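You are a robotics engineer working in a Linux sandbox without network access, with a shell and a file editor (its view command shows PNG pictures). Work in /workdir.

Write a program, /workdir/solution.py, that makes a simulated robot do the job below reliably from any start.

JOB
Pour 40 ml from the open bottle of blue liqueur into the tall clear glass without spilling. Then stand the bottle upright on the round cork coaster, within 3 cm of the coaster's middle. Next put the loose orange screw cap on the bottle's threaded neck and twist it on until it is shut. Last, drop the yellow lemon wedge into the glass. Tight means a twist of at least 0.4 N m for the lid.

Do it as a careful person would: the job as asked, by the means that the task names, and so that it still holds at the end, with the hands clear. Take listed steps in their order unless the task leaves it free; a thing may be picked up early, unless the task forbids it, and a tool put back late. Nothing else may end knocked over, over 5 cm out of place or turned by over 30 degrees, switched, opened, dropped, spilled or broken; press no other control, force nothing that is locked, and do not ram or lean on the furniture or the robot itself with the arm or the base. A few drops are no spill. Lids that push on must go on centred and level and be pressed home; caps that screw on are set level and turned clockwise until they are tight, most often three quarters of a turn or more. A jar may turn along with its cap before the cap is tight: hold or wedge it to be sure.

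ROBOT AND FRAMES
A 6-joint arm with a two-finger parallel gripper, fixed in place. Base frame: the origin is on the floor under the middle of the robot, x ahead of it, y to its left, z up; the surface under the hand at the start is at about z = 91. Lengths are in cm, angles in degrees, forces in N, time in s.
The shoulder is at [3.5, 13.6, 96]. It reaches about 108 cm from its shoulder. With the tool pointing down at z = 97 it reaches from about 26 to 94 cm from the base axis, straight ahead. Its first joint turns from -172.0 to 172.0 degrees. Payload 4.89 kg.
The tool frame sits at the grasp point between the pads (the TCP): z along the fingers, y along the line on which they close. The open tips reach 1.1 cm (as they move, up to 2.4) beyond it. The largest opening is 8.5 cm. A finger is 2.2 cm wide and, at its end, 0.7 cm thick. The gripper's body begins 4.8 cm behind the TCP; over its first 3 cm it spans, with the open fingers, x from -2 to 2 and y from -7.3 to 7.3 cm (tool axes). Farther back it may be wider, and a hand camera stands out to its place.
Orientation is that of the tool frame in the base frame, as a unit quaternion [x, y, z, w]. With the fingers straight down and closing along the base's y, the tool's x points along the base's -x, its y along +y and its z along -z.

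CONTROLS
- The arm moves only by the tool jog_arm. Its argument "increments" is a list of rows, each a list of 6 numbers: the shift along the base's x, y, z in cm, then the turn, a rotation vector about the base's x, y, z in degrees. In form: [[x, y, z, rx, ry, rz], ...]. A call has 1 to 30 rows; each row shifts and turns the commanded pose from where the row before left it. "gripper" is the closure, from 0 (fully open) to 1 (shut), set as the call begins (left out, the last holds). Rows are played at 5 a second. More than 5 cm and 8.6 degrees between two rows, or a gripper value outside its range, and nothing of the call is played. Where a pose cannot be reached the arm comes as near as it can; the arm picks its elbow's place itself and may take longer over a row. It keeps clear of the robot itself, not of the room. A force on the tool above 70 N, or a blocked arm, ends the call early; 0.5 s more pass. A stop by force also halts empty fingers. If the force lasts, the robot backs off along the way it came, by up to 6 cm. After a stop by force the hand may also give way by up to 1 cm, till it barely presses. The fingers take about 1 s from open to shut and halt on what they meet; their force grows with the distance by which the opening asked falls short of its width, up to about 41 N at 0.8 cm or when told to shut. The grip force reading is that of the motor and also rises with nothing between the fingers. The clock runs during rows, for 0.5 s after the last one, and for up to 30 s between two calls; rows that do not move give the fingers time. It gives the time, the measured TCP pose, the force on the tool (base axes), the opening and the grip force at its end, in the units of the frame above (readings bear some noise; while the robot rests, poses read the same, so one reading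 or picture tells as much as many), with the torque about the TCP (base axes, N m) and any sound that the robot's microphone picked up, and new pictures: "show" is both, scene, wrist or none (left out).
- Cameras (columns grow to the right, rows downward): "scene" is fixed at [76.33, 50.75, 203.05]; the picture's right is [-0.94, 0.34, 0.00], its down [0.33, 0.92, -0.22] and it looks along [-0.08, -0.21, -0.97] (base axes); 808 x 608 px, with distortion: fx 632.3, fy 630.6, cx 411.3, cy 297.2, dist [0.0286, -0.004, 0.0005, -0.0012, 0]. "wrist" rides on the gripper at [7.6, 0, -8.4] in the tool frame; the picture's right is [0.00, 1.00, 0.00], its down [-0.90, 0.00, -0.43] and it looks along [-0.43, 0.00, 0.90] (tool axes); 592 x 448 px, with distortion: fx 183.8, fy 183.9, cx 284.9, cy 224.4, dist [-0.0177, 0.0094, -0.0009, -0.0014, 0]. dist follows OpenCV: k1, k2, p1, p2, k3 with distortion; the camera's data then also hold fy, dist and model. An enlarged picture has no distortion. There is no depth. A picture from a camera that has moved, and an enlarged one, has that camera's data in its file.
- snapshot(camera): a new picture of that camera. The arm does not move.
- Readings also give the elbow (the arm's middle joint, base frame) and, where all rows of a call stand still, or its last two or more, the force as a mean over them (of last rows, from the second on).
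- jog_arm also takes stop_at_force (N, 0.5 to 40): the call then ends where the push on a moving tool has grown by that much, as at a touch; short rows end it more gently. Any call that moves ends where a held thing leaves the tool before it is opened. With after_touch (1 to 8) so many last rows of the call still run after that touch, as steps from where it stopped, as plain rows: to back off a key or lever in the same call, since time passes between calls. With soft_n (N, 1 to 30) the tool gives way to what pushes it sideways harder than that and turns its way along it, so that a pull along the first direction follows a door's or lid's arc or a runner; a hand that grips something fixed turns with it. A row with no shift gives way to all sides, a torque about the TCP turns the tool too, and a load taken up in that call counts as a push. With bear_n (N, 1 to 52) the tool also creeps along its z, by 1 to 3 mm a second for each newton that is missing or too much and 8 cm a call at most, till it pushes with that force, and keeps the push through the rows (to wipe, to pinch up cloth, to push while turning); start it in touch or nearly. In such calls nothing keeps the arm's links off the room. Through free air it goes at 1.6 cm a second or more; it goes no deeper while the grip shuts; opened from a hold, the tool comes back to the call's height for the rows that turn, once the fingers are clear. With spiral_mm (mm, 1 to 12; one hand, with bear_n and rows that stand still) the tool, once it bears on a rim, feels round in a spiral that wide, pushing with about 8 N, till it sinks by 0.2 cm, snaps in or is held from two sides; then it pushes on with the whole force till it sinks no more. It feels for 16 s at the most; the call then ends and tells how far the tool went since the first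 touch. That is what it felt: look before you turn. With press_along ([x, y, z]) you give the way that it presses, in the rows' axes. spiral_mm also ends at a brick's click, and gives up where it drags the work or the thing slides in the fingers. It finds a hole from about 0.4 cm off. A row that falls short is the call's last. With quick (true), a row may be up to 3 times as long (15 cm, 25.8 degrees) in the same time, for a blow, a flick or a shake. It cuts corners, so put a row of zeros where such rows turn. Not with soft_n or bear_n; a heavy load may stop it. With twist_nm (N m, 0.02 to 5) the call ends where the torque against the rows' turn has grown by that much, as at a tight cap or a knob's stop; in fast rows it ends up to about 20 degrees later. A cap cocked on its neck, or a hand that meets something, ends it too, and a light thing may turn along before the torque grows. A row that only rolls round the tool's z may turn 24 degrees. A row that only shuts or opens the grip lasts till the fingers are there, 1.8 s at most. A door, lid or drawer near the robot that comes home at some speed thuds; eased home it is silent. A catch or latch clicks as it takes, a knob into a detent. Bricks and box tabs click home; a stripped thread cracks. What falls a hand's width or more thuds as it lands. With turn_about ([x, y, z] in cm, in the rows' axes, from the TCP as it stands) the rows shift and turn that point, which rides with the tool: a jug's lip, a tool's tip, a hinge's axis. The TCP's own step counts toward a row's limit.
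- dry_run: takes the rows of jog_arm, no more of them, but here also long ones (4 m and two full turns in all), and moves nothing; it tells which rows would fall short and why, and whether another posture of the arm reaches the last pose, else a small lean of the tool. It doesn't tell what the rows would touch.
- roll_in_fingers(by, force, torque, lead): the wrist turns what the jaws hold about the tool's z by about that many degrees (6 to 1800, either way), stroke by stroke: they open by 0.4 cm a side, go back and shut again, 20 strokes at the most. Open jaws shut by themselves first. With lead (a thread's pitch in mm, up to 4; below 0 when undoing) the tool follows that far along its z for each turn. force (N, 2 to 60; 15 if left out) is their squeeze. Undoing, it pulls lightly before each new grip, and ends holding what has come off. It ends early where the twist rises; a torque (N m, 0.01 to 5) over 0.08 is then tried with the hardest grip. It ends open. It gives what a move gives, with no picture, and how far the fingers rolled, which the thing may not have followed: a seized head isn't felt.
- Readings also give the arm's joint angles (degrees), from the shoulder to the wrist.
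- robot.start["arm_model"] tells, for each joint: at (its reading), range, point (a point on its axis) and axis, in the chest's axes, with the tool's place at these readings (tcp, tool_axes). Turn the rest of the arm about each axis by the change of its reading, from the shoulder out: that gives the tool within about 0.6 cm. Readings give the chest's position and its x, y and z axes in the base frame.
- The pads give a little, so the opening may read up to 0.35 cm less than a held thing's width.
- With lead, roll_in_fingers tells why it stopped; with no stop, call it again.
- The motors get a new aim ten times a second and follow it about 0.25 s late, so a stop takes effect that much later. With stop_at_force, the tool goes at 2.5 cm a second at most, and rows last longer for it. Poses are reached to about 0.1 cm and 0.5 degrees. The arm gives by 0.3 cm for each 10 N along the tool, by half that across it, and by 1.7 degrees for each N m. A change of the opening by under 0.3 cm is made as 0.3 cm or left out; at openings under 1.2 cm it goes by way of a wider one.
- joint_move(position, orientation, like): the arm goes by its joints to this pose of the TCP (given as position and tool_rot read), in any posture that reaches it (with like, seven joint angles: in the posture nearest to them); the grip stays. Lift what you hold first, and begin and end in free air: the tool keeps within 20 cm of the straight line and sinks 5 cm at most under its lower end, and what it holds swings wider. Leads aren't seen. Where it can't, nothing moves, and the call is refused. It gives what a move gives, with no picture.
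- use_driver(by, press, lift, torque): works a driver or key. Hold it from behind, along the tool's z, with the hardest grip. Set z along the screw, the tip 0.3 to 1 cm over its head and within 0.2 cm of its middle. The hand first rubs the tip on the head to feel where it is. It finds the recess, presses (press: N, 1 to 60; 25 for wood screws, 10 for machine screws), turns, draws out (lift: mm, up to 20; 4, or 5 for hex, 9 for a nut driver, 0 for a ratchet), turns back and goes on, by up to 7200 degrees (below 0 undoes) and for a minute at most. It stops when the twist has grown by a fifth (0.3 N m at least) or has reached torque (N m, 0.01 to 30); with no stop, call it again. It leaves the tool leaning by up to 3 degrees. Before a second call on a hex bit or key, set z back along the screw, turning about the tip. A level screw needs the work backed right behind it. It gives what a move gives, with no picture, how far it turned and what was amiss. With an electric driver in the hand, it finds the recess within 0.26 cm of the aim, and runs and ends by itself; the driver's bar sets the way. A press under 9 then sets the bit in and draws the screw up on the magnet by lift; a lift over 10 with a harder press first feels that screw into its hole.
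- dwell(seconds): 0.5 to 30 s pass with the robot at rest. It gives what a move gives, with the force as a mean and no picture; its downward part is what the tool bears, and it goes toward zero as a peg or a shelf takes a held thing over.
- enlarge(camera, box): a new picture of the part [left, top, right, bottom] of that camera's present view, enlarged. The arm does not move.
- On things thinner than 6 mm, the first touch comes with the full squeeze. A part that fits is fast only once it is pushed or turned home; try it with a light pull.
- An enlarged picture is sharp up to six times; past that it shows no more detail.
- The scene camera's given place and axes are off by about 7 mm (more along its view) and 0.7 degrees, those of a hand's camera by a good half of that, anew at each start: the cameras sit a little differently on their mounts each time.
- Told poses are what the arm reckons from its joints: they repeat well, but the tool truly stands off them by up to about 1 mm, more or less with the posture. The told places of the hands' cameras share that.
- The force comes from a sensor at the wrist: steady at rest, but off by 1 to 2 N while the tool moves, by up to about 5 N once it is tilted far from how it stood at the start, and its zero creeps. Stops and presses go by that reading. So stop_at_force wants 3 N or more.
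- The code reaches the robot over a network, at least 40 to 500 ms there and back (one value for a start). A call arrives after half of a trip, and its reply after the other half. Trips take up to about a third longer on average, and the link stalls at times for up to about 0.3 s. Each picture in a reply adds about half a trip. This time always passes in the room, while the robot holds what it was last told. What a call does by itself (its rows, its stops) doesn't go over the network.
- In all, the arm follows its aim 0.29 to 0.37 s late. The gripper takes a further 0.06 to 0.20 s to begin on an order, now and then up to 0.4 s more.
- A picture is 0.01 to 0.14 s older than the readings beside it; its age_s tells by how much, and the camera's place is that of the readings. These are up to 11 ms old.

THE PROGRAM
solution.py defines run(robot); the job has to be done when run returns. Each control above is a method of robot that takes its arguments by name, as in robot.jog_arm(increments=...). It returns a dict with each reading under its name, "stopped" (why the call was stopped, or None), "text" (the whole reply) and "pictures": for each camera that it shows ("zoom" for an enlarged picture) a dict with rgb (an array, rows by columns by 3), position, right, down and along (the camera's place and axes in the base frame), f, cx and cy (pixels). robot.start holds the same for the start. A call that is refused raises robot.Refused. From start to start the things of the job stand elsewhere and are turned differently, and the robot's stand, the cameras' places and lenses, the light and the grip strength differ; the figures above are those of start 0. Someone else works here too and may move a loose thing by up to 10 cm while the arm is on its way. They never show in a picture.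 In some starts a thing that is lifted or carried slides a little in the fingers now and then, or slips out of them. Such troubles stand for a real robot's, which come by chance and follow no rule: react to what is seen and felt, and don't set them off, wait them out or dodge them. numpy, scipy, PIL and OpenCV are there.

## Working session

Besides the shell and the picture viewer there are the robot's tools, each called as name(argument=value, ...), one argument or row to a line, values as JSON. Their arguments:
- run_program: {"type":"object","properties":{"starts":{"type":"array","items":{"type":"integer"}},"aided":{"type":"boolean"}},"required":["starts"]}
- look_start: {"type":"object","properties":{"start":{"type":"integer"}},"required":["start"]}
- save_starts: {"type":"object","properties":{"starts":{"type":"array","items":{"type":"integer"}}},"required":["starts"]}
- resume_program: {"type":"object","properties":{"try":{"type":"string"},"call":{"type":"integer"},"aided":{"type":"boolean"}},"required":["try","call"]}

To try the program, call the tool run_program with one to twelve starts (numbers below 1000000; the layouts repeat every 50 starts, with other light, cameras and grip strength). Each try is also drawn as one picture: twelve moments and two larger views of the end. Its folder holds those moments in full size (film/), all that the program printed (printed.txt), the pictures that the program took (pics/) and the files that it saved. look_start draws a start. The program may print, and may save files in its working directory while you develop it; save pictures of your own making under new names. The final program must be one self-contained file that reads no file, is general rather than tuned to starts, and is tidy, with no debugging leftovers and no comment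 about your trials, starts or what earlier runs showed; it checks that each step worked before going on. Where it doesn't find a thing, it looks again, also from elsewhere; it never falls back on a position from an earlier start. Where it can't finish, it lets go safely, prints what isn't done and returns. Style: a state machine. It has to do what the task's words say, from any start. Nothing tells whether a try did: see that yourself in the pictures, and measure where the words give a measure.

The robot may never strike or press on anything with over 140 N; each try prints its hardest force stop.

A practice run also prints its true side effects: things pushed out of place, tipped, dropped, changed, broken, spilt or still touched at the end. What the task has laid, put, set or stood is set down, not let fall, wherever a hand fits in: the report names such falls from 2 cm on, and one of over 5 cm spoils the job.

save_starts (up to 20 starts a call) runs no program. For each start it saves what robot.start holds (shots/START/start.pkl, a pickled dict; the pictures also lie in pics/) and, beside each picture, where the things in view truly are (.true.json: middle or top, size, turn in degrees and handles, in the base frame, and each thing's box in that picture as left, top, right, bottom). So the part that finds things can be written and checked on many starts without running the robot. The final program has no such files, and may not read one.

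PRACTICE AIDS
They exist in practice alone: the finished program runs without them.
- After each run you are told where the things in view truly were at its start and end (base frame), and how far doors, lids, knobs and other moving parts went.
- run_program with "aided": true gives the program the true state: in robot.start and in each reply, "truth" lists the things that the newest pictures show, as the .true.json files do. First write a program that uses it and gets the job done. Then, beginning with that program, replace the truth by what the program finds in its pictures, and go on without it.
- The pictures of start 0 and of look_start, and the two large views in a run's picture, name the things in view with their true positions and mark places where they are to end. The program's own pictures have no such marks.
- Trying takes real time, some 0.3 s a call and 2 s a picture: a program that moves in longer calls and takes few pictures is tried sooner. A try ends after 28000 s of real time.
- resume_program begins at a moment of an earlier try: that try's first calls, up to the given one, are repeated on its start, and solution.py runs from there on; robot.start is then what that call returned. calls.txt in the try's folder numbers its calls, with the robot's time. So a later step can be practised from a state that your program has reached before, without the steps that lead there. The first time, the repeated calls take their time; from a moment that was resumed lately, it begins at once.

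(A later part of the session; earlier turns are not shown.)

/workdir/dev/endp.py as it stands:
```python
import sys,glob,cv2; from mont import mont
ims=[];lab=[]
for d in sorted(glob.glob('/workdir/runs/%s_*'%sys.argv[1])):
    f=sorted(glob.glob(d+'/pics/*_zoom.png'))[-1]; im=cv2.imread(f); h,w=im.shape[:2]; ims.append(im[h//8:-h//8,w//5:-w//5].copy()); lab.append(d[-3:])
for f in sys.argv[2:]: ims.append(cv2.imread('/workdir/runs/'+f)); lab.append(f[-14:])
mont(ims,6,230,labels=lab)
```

View /workdir/dev/m.jpg

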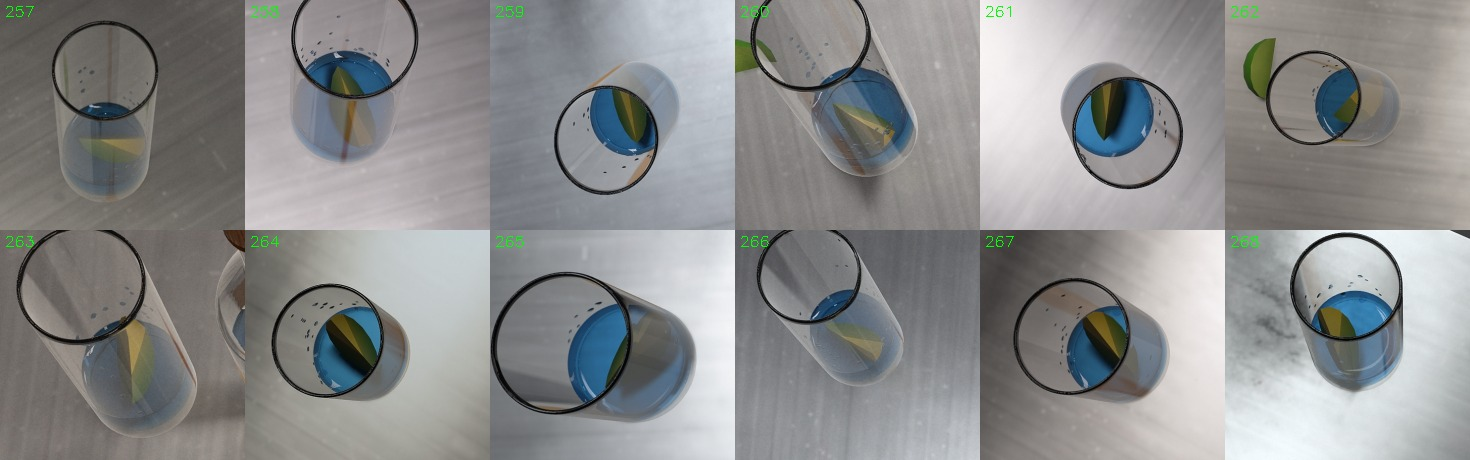

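run_program(
  starts=[269,270,271,272,273,274,275,276,277,278,279,280],
)

```text
start 269: the program ran to its end; ended at 252 s after 130 calls; force stops 0; side effects: none; picture: runs/077_start269/film.png
truly, at the start (base frame, cm): blue curacao bottle middle [67.1, 57.6, 105.9], turned 163.0 degrees; tall glass middle [75.4, 17.6, 98.5], turned -153.0 degrees; coaster middle [49.5, 19.0, 91.3], turned -179.0 degrees; lemon wedge middle [70.9, 6.2, 91.9], turned 60.0 degrees
truly, at the end (base frame, cm): blue curacao bottle middle [49.7, 18.8, 106.5], turned -151.0 degrees; tall glass middle [75.4, 17.6, 98.5], turned -153.0 degrees; coaster middle [49.5, 18.9, 91.3], turned 179.0 degrees; lid middle [49.7, 18.8, 120.5], turned 22.0 degrees; lime wedge middle [96.1, 11.0, 91.9], turned -135.0 degrees
truly, parts that move: top bar sink unit drawer slides from 0 (shut) to 475 (open) mm: 0 at the start, 0 to 0 on the way, 0 at the end; second bar sink unit drawer slides from 0 (shut) to 475 (open) mm: 0 at the start, 0 to 0 on the way, 0 at the end
The glass holds 41.7 ml.
The cap is tight at 0.55 N m.
All done.

start 270: the program ran to its end; ended at 288 s after 137 calls; force stops 0; side effects: none; picture: runs/077_start270/film.png
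truly, at the start (base frame, cm): blue curacao bottle middle [82.7, 46.6, 105.9], turned 129.0 degrees; tall glass middle [72.4, 43.0, 98.5], turned 146.0 degrees; coaster middle [76.9, 19.7, 91.3], turned -43.0 degrees; lemon wedge middle [84.7, -5.4, 91.9], turned 102.0 degrees
truly, at the end (base frame, cm): blue curacao bottle middle [76.5, 19.0, 106.5], turned 74.0 degrees; tall glass middle [72.7, 42.8, 98.5], turned 158.0 degrees; coaster middle [76.9, 19.7, 91.3], turned -46.0 degrees; lid middle [76.5, 19.0, 120.5], turned -17.0 degrees
truly, parts that move: top bar sink unit drawer slides from 0 (shut) to 475 (open) mm: 0 at the start, 0 to 0 on the way, 0 at the end
The glass holds 40.2 ml.
The cap is tight at 0.53 N m.
All done.

start 271: the program ran to its end; ended at 266 s after 133 calls; force stops 0; side effects: none; picture: runs/077_start271/film.png
truly, at the start (base frame, cm): blue curacao bottle middle [36.2, 68.9, 105.9], turned 44.0 degrees; tall glass middle [87.6, 36.7, 98.5], turned 30.0 degrees; coaster middle [59.4, 41.3, 91.3], turned -130.0 degrees; lemon wedge middle [88.8, -3.0, 91.9], turned -16.0 degrees
truly, at the end (base frame, cm): blue curacao bottle middle [59.2, 41.0, 106.5], turned -20.0 degrees; tall glass middle [87.6, 36.7, 98.5], turned 30.0 degrees; coaster middle [59.4, 41.2, 91.3], turned -132.0 degrees; lime wedge middle [84.6, 8.5, 91.9], turned -135.0 degrees
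truly, parts that move: top bar sink unit drawer slides from 0 (shut) to 475 (open) mm: 0 at the start, 0 to 0 on the way, 0 at the end; second bar sink unit drawer slides from 0 (shut) to 475 (open) mm: 0 at the start, 0 to 0 on the way, 0 at the end
The glass holds 38.0 ml.
The cap is tight at 0.48 N m.
All done.

start 272: the program ran to its end; ended at 353 s after 174 calls; force stops 0; side effects: none; picture: runs/077_start272/film.png
truly, at the start (base frame, cm): blue curacao bottle middle [43.3, 32.7, 105.9], turned 64.0 degrees; tall glass middle [97.6, 37.7, 98.5], turned 128.0 degrees; coaster middle [81.9, 28.9, 91.3], turned -173.0 degrees; lemon wedge middle [96.9, 23.4, 91.9], turned 151.0 degrees
truly, at the end (base frame, cm): blue curacao bottle middle [77.7, 26.8, 106.5], turned 67.0 degrees; tall glass middle [97.6, 37.7, 98.5], turned 128.0 degrees; coaster middle [77.8, 27.2, 91.3], turned -178.0 degrees; lid middle [77.7, 26.8, 120.5], turned -30.0 degrees
truly, parts that move: top bar sink unit drawer slides from 0 (shut) to 475 (open) mm: 0 at the start, 0 to 0 on the way, 0 at the end; second bar sink unit drawer slides from 0 (shut) to 475 (open) mm: 0 at the start, 0 to 0 on the way, 0 at the end
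The glass holds 39.1 ml.
The cap is tight at 0.52 N m.
All done.

start 273: the program ran to its end; ended at 249 s after 126 calls; force stops 0; side effects: none; picture: runs/077_start273/film.png
truly, at the start (base frame, cm): blue curacao bottle middle [46.0, 45.3, 105.9], turned 92.0 degrees; tall glass middle [71.0, 38.2, 98.5], turned -163.0 degrees; coaster middle [48.9, 19.2, 91.3], turned 127.0 degrees; lemon wedge middle [96.3, 8.1, 91.9], turned -18.0 degrees
truly, at the end (base frame, cm): blue curacao bottle middle [48.8, 19.2, 106.5], turned 157.0 degrees; tall glass middle [71.0, 38.2, 98.5], turned -163.0 degrees; coaster middle [49.0, 19.2, 91.3], turned 124.0 degrees; lemon wedge middle [71.4, 37.9, 93.1], turned 85.0 degrees; lid middle [48.8, 19.2, 120.5], turned -72.0 degrees
truly, parts that move: top bar sink unit drawer slides from 0 (shut) to 475 (open) mm: 0 at the start, 0 to 0 on the way, 0 at the end; second bar sink unit drawer slides from 0 (shut) to 475 (open) mm: 0 at the start, 0 to 0 on the way, 0 at the end
The glass holds 38.9 ml.
The cap is tight at 0.54 N m.
All done.

start 274: the program ran to its end; ended at 337 s after 154 calls; force stops 0; side effects: none; picture: runs/077_start274/film.png
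truly, at the start (base frame, cm): blue curacao bottle middle [77.6, 64.1, 105.9], turned -155.0 degrees; tall glass middle [84.1, 51.7, 98.5], turned 144.0 degrees; coaster middle [50.3, 53.2, 91.3], turned -122.0 degrees; lemon wedge middle [87.7, 32.3, 91.9], turned -1.0 degrees
truly, at the end (base frame, cm): blue curacao bottle middle [50.2, 52.9, 106.5], turned -171.0 degrees; tall glass middle [84.1, 51.7, 98.5], turned 144.0 degrees; coaster middle [50.3, 53.1, 91.3], turned -125.0 degrees; lemon wedge middle [83.3, 51.2, 93.3], turned 64.0 degrees; lime wedge middle [102.8, 24.8, 91.9], turned -135.0 degrees; lid middle [50.2, 52.9, 120.5], turned 8.0 degrees
truly, parts that move: top bar sink unit drawer slides from 0 (shut) to 475 (open) mm: 0 at the start, 0 to 0 on the way, 0 at the end; second bar sink unit drawer slides from 0 (shut) to 475 (open) mm: 0 at the start, 0 to 0 on the way, 0 at the end
The glass holds 39.0 ml.
The cap is tight at 0.54 N m.
drop_lemon: the arm was held up
All done.

start 275: the program ran to its end; ended at 305 s after 143 calls; force stops 0; side effects: none; picture: runs/077_start275/film.png
truly, at the start (base frame, cm): blue curacao bottle middle [50.7, 46.3, 105.9], turned 134.0 degrees; tall glass middle [89.4, 8.6, 98.5], turned -27.0 degrees; coaster middle [43.4, 25.3, 91.3], turned 53.0 degrees; lemon wedge middle [84.7, -22.1, 91.9], turned 141.0 degrees
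truly, at the end (base frame, cm): blue curacao bottle middle [43.4, 25.1, 106.5], turned 171.0 degrees; tall glass middle [89.4, 8.6, 98.5], turned -27.0 degrees; coaster middle [43.4, 25.3, 91.3], turned 51.0 degrees
truly, parts that move: top bar sink unit drawer slides from 0 (shut) to 475 (open) mm: 0 at the start, 0 to 0 on the way, 0 at the end; second bar sink unit drawer slides from 0 (shut) to 475 (open) mm: 0 at the start, 0 to 0 on the way, 0 at the end
The glass holds 40.3 ml.
The cap is tight at 0.52 N m.
All done.

start 276: the program ran to its end; ended at 261 s after 127 calls; force stops 0; side effects: none; picture: runs/077_start276/film.png
truly, at the start (base frame, cm): blue curacao bottle middle [61.5, 63.4, 105.9], turned -68.0 degrees; tall glass middle [83.2, 46.2, 98.5], turned -69.0 degrees; coaster middle [54.4, 20.9, 91.3], turned -32.0 degrees; lemon wedge middle [85.6, -6.0, 91.9], turned -68.0 degrees
truly, at the end (base frame, cm): blue curacao bottle middle [54.5, 20.6, 106.5], turned -171.0 degrees; tall glass middle [83.2, 46.2, 98.5], turned -70.0 degrees; coaster middle [54.5, 20.9, 91.3], turned -34.0 degrees; lemon wedge middle [82.8, 46.3, 93.3], turned 42.0 degrees; lid middle [54.5, 20.6, 120.5], turned -41.0 degrees
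truly, parts that move: top bar sink unit drawer slides from 0 (shut) to 475 (open) mm: 0 at the start, 0 to 0 on the way, 0 at the end; second bar sink unit drawer slides from 0 (shut) to 475 (open) mm: 0 at the start, 0 to 0 on the way, 0 at the end
The glass holds 39.5 ml.
The cap is tight at 0.57 N m.
All done.

start 277: the program ran to its end; ended at 251 s after 127 calls; force stops 0; side effects: none; picture: runs/077_start277/film.png
truly, at the start (base frame, cm): blue curacao bottle middle [72.9, 35.2, 105.9], turned -135.0 degrees; tall glass middle [100.1, 13.9, 98.5], turned 32.0 degrees; coaster middle [59.6, 40.5, 91.3], turned -41.0 degrees; lemon wedge middle [79.2, 2.4, 91.9], turned 136.0 degrees
truly, at the end (base frame, cm): blue curacao bottle middle [59.5, 40.6, 106.5], turned -149.0 degrees; tall glass middle [100.1, 13.9, 98.5], turned 32.0 degrees; coaster middle [59.6, 40.6, 91.3], turned -44.0 degrees; lime wedge middle [100.4, -0.2, 91.9], turned -135.0 degrees
truly, parts that move: top bar sink unit drawer slides from 0 (shut) to 475 (open) mm: 0 at the start, 0 to 0 on the way, 0 at the end; second bar sink unit drawer slides from 0 (shut) to 475 (open) mm: 0 at the start, 0 to 0 on the way, 0 at the end
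The glass holds 38.8 ml.
The cap is tight at 0.51 N m.
All done.

start 278: the program ran to its end; ended at 320 s after 151 calls; force stops 0; side effects: none; picture: runs/077_start278/film.png
truly, at the start (base frame, cm): blue curacao bottle middle [46.6, 52.3, 105.9], turned 116.0 degrees; tall glass middle [91.2, 52.9, 98.5], turned 90.0 degrees; coaster middle [74.5, 41.9, 91.3], turned 33.0 degrees; lemon wedge middle [95.2, 4.6, 91.9], turned -139.0 degrees
truly, at the end (base frame, cm): blue curacao bottle middle [71.1, 39.8, 106.5], turned 80.0 degrees; tall glass middle [91.2, 52.9, 98.5], turned 90.0 degrees; coaster middle [71.0, 39.6, 91.3], turned 30.0 degrees; lid middle [71.1, 39.8, 120.5], turned -2.0 degrees
truly, parts that move: top bar sink unit drawer slides from 0 (shut) to 475 (open) mm: 0 at the start, 0 to 0 on the way, 0 at the end; second bar sink unit drawer slides from 0 (shut) to 475 (open) mm: 0 at the start, 0 to 0 on the way, 0 at the end
The glass holds 40.4 ml.
The cap is tight at 0.51 N m.
All done.

start 279: the program ran to its end; ended at 282 s after 136 calls; force stops 0; side effects: none; picture: runs/077_start279/film.png
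truly, at the start (base frame, cm): blue curacao bottle middle [42.1, 44.1, 105.9], turned 118.0 degrees; tall glass middle [94.6, 32.0, 98.5], turned -122.0 degrees; coaster middle [68.2, 4.5, 91.3], turned 121.0 degrees; lemon wedge middle [89.0, 19.5, 91.9], turned -74.0 degrees
truly, at the end (base frame, cm): blue curacao bottle middle [68.3, 4.5, 106.5], turned 87.0 degrees; tall glass middle [94.6, 32.0, 98.5], turned -122.0 degrees; coaster middle [68.1, 4.6, 91.3], turned 119.0 degrees; lid middle [68.3, 4.5, 120.5], turned 110.0 degrees; lime wedge middle [93.6, -0.5, 91.9], turned -135.0 degrees
truly, parts that move: top bar sink unit drawer slides from 0 (shut) to 475 (open) mm: 0 at the start, 0 to 0 on the way, 0 at the end; second bar sink unit drawer slides from 0 (shut) to 475 (open) mm: 0 at the start, 0 to 0 on the way, 0 at the end
The glass holds 39.3 ml.
The cap is tight at 0.66 N m.
All done.

start 280: the program ran to its end; ended at 281 s after 143 calls; force stops 0; side effects: none; picture: runs/077_start280/film.png
truly, at the start (base frame, cm): blue curacao bottle middle [70.3, 53.9, 105.9], turned 128.0 degrees; tall glass middle [74.9, 23.8, 98.5], turned -165.0 degrees; coaster middle [60.6, 32.6, 91.3], turned -19.0 degrees; lemon wedge middle [85.1, 23.4, 91.9], turned -118.0 degrees
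truly, at the end (base frame, cm): blue curacao bottle middle [60.4, 32.5, 106.5], turned 96.0 degrees; tall glass middle [74.9, 23.8, 98.5], turned -165.0 degrees; coaster middle [60.5, 32.6, 91.3], turned -21.0 degrees; lemon wedge middle [74.6, 23.2, 93.1], turned 82.0 degrees; lid middle [60.4, 32.5, 120.5], turned 63.0 degrees; lime wedge middle [90.6, 12.6, 91.9], turned -135.0 degrees
truly, parts that move: top bar sink unit drawer slides from 0 (shut) to 475 (open) mm: 0 at the start, 0 to 0 on the way, 0 at the end; second bar sink unit drawer slides from 0 (shut) to 475 (open) mm: 0 at the start, 0 to 0 on the way, 0 at the end
The glass holds 41.5 ml.
The cap is tight at 0.46 N m.
All done.
```

```bash
cd /workdir/dev; python endp.py 077; cut -c1-200 ../runs/077_start270/calls.txt | head -60
```

```text
1 5.2 s jog_arm
2 5.4 s enlarge
3 7.9 s jog_arm
4 8.1 s enlarge
5 10.7 s jog_arm
6 12.3 s jog_arm
7 12.5 s enlarge
8 14.9 s jog_arm
9 15.2 s enlarge
10 18.1 s jog_arm
11 18.3 s enlarge
12 21.0 s jog_arm
13 25.8 s jog_arm
14 27.3 s joint_move
15 30.1 s jog_arm
16 30.3 s snapshot
17 30.7 s enlarge
18 33.2 s jog_arm
19 34.5 s dwell
20 34.7 s snapshot
21 37.6 s jog_arm
22 38.8 s dwell
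23 39.0 s snapshot
24 40.9 s jog_arm
25 41.1 s snapshot
26 44.8 s jog_arm
27 44.9 s snapshot
28 50.5 s jog_arm
29 50.7 s snapshot
30 54.6 s jog_arm
31 57.1 s jog_arm
32 57.4 s enlarge
33 59.7 s jog_arm
34 62.1 s jog_arm
35 64.7 s jog_arm
36 64.9 s enlarge
37 67.8 s jog_arm
38 68.0 s enlarge
39 70.6 s jog_arm
40 73.2 s jog_arm
41 75.8 s jog_arm
42 75.9 s enlarge
43 78.8 s jog_arm
44 79.1 s enlarge
45 81.6 s jog_arm
46 85.2 s jog_arm
47 87.8 s jog_arm
48 88.0 s enlarge
49 90.8 s jog_arm
50 91.0 s enlarge
51 93.5 s jog_arm
52 97.1 s jog_arm
53 99.8 s jog_arm
54 100.0 s enlarge
55 102.8 s jog_arm
56 103.0 s enlarge
57 105.6 s jog_arm
58 109.4 s jog_arm
59 112.0 s jog_arm
60 112.2 s enlarge
```

View /workdir/dev/m.jpg

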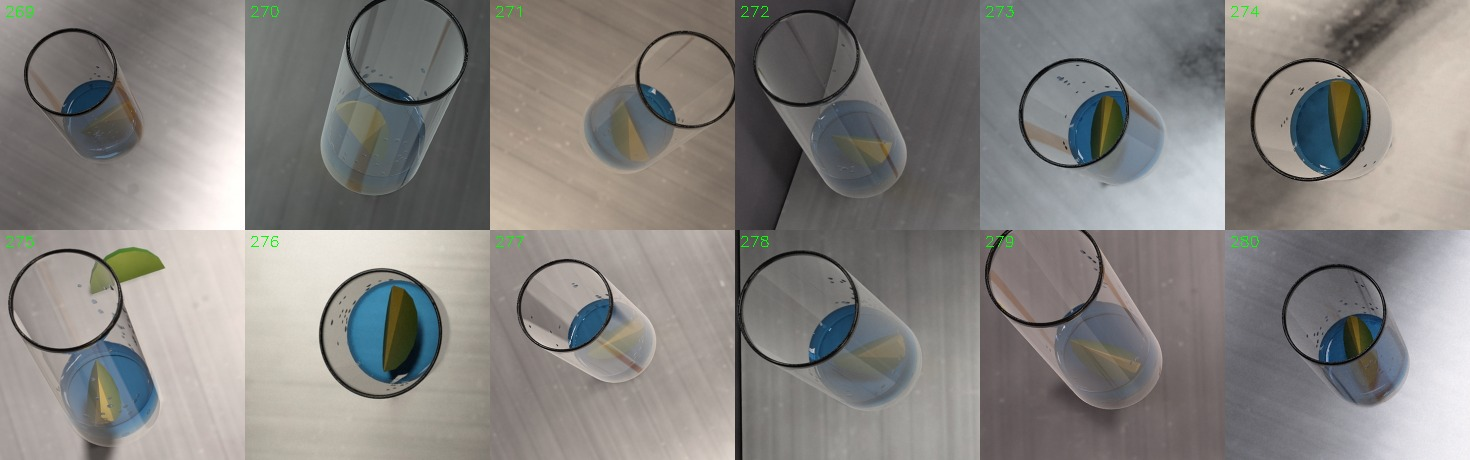

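View /workdir/runs/077_start270/film.png

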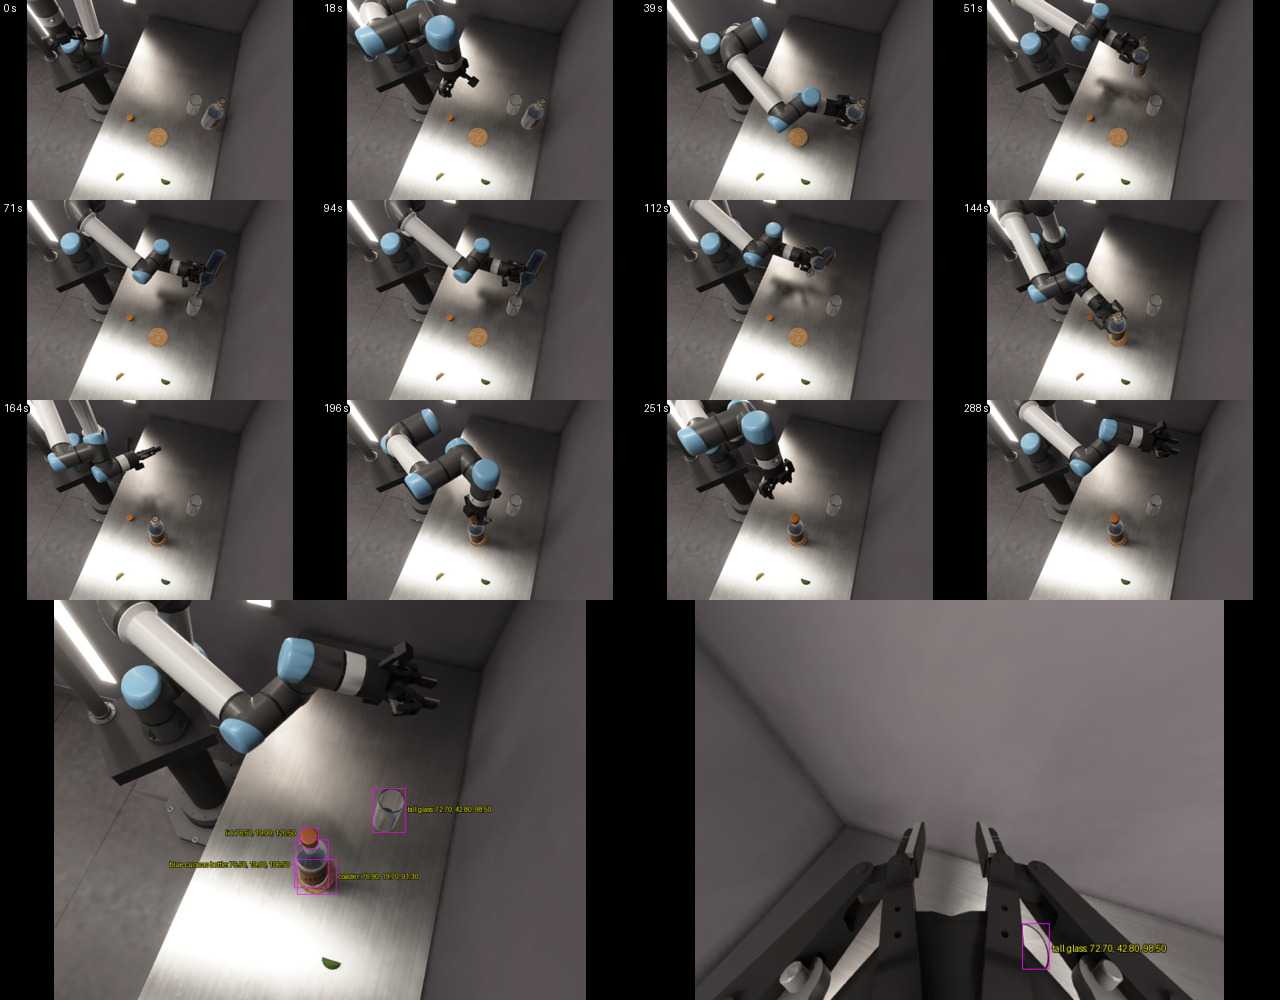

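```bash
cd /workdir/runs/077_start270; ls pics | grep png | tr '\n' ' '; echo; grep -l "" /workdir/runs/*_start{20,70,120,170,220}/printed.txt; cd /workdir/dev; grep -n "def \|^class " src/e_job.py
```

```text
000_scene.png 000_wrist.png 003_zoom.png 005_zoom.png 009_zoom.png 011_zoom.png 014_zoom.png 020_scene.png 021_zoom.png 024_scene.png 027_scene.png 029_wrist.png 032_wrist.png 035_scene.png 039_zoom.png 044_zoom.png 046_zoom.png 052_zoom.png 054_zoom.png 060_zoom.png 062_zoom.png 068_zoom.png 070_zoom.png 076_zoom.png 078_zoom.png 083_zoom.png 085_zoom.png 090_zoom.png 096_zoom.png 102_zoom.png 103_scene.png 109_zoom.png 114_zoom.png 117_zoom.png 119_zoom.png 130_zoom.png 148_zoom.png 150_scene.png 153_zoom.png 163_zoom.png 167_zoom.png 
/workdir/runs/051_start120/printed.txt
/workdir/runs/054_start120/printed.txt
/workdir/runs/060_start120/printed.txt
/workdir/runs/059_start170/printed.txt
/workdir/runs/064_start220/printed.txt
12:class Job:
15:    def __init__(self, robot):
34:    def run(self, state):
51:    def step(self, state):
54:    def next_state(self):
77:    def find(self, view, name, spot, half):
93:    def top(self, name):
96:    def hides(self, point, radius):
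99:    def note(self, name, spot):
104:    def watch(self):
116:    def search(self, name):
136:    def look_at_cap(self):
139:    def cap_edges(self, view, slide):
143:    def follow_cap(self):
154:    def find_capped(self):
167:    def load(self):
170:    def go(self, joints, straight=False):
177:    def travel(self, pose, posture, straight=False):
183:    def stand_aside(self, point, radius):
186:    def holds(self, name):
189:    def check_hold(self):
193:    def descend(self, *poses):
200:    def take(self, name, lift, speed=1.2):
208:    def put_back(self):
215:    def set_down(self, depth):
224:    def tilt(self):
227:    def tip(self, tilt, back):
230:    def right_bottle(self):
240:    def clear_hand(self):
260:    def survey(self):
270:    def seek(self):
275:    def calibrate(self):
306:    def draw_coaster(self):
323:    def take_bottle(self):
354:    def aim(self):
364:    def line_up(self):
393:    def dose(self):
417:    def stand_bottle(self):
447:    def take_cap(self):
474:    def set_cap(self):
516:    def tighten_cap(self):
547:    def take_lemon(self):
573:    def shift_lemon(self):
579:    def drop_lemon(self):
604:    def recover(self):
612:    def give_up(self):
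617:    def let_go(self):
623:def run(robot):grep: /workdir/runs/*_start20/printed.txt: No such file or directory
grep: /workdir/runs/*_start70/printed.txt: No such file or directory
```

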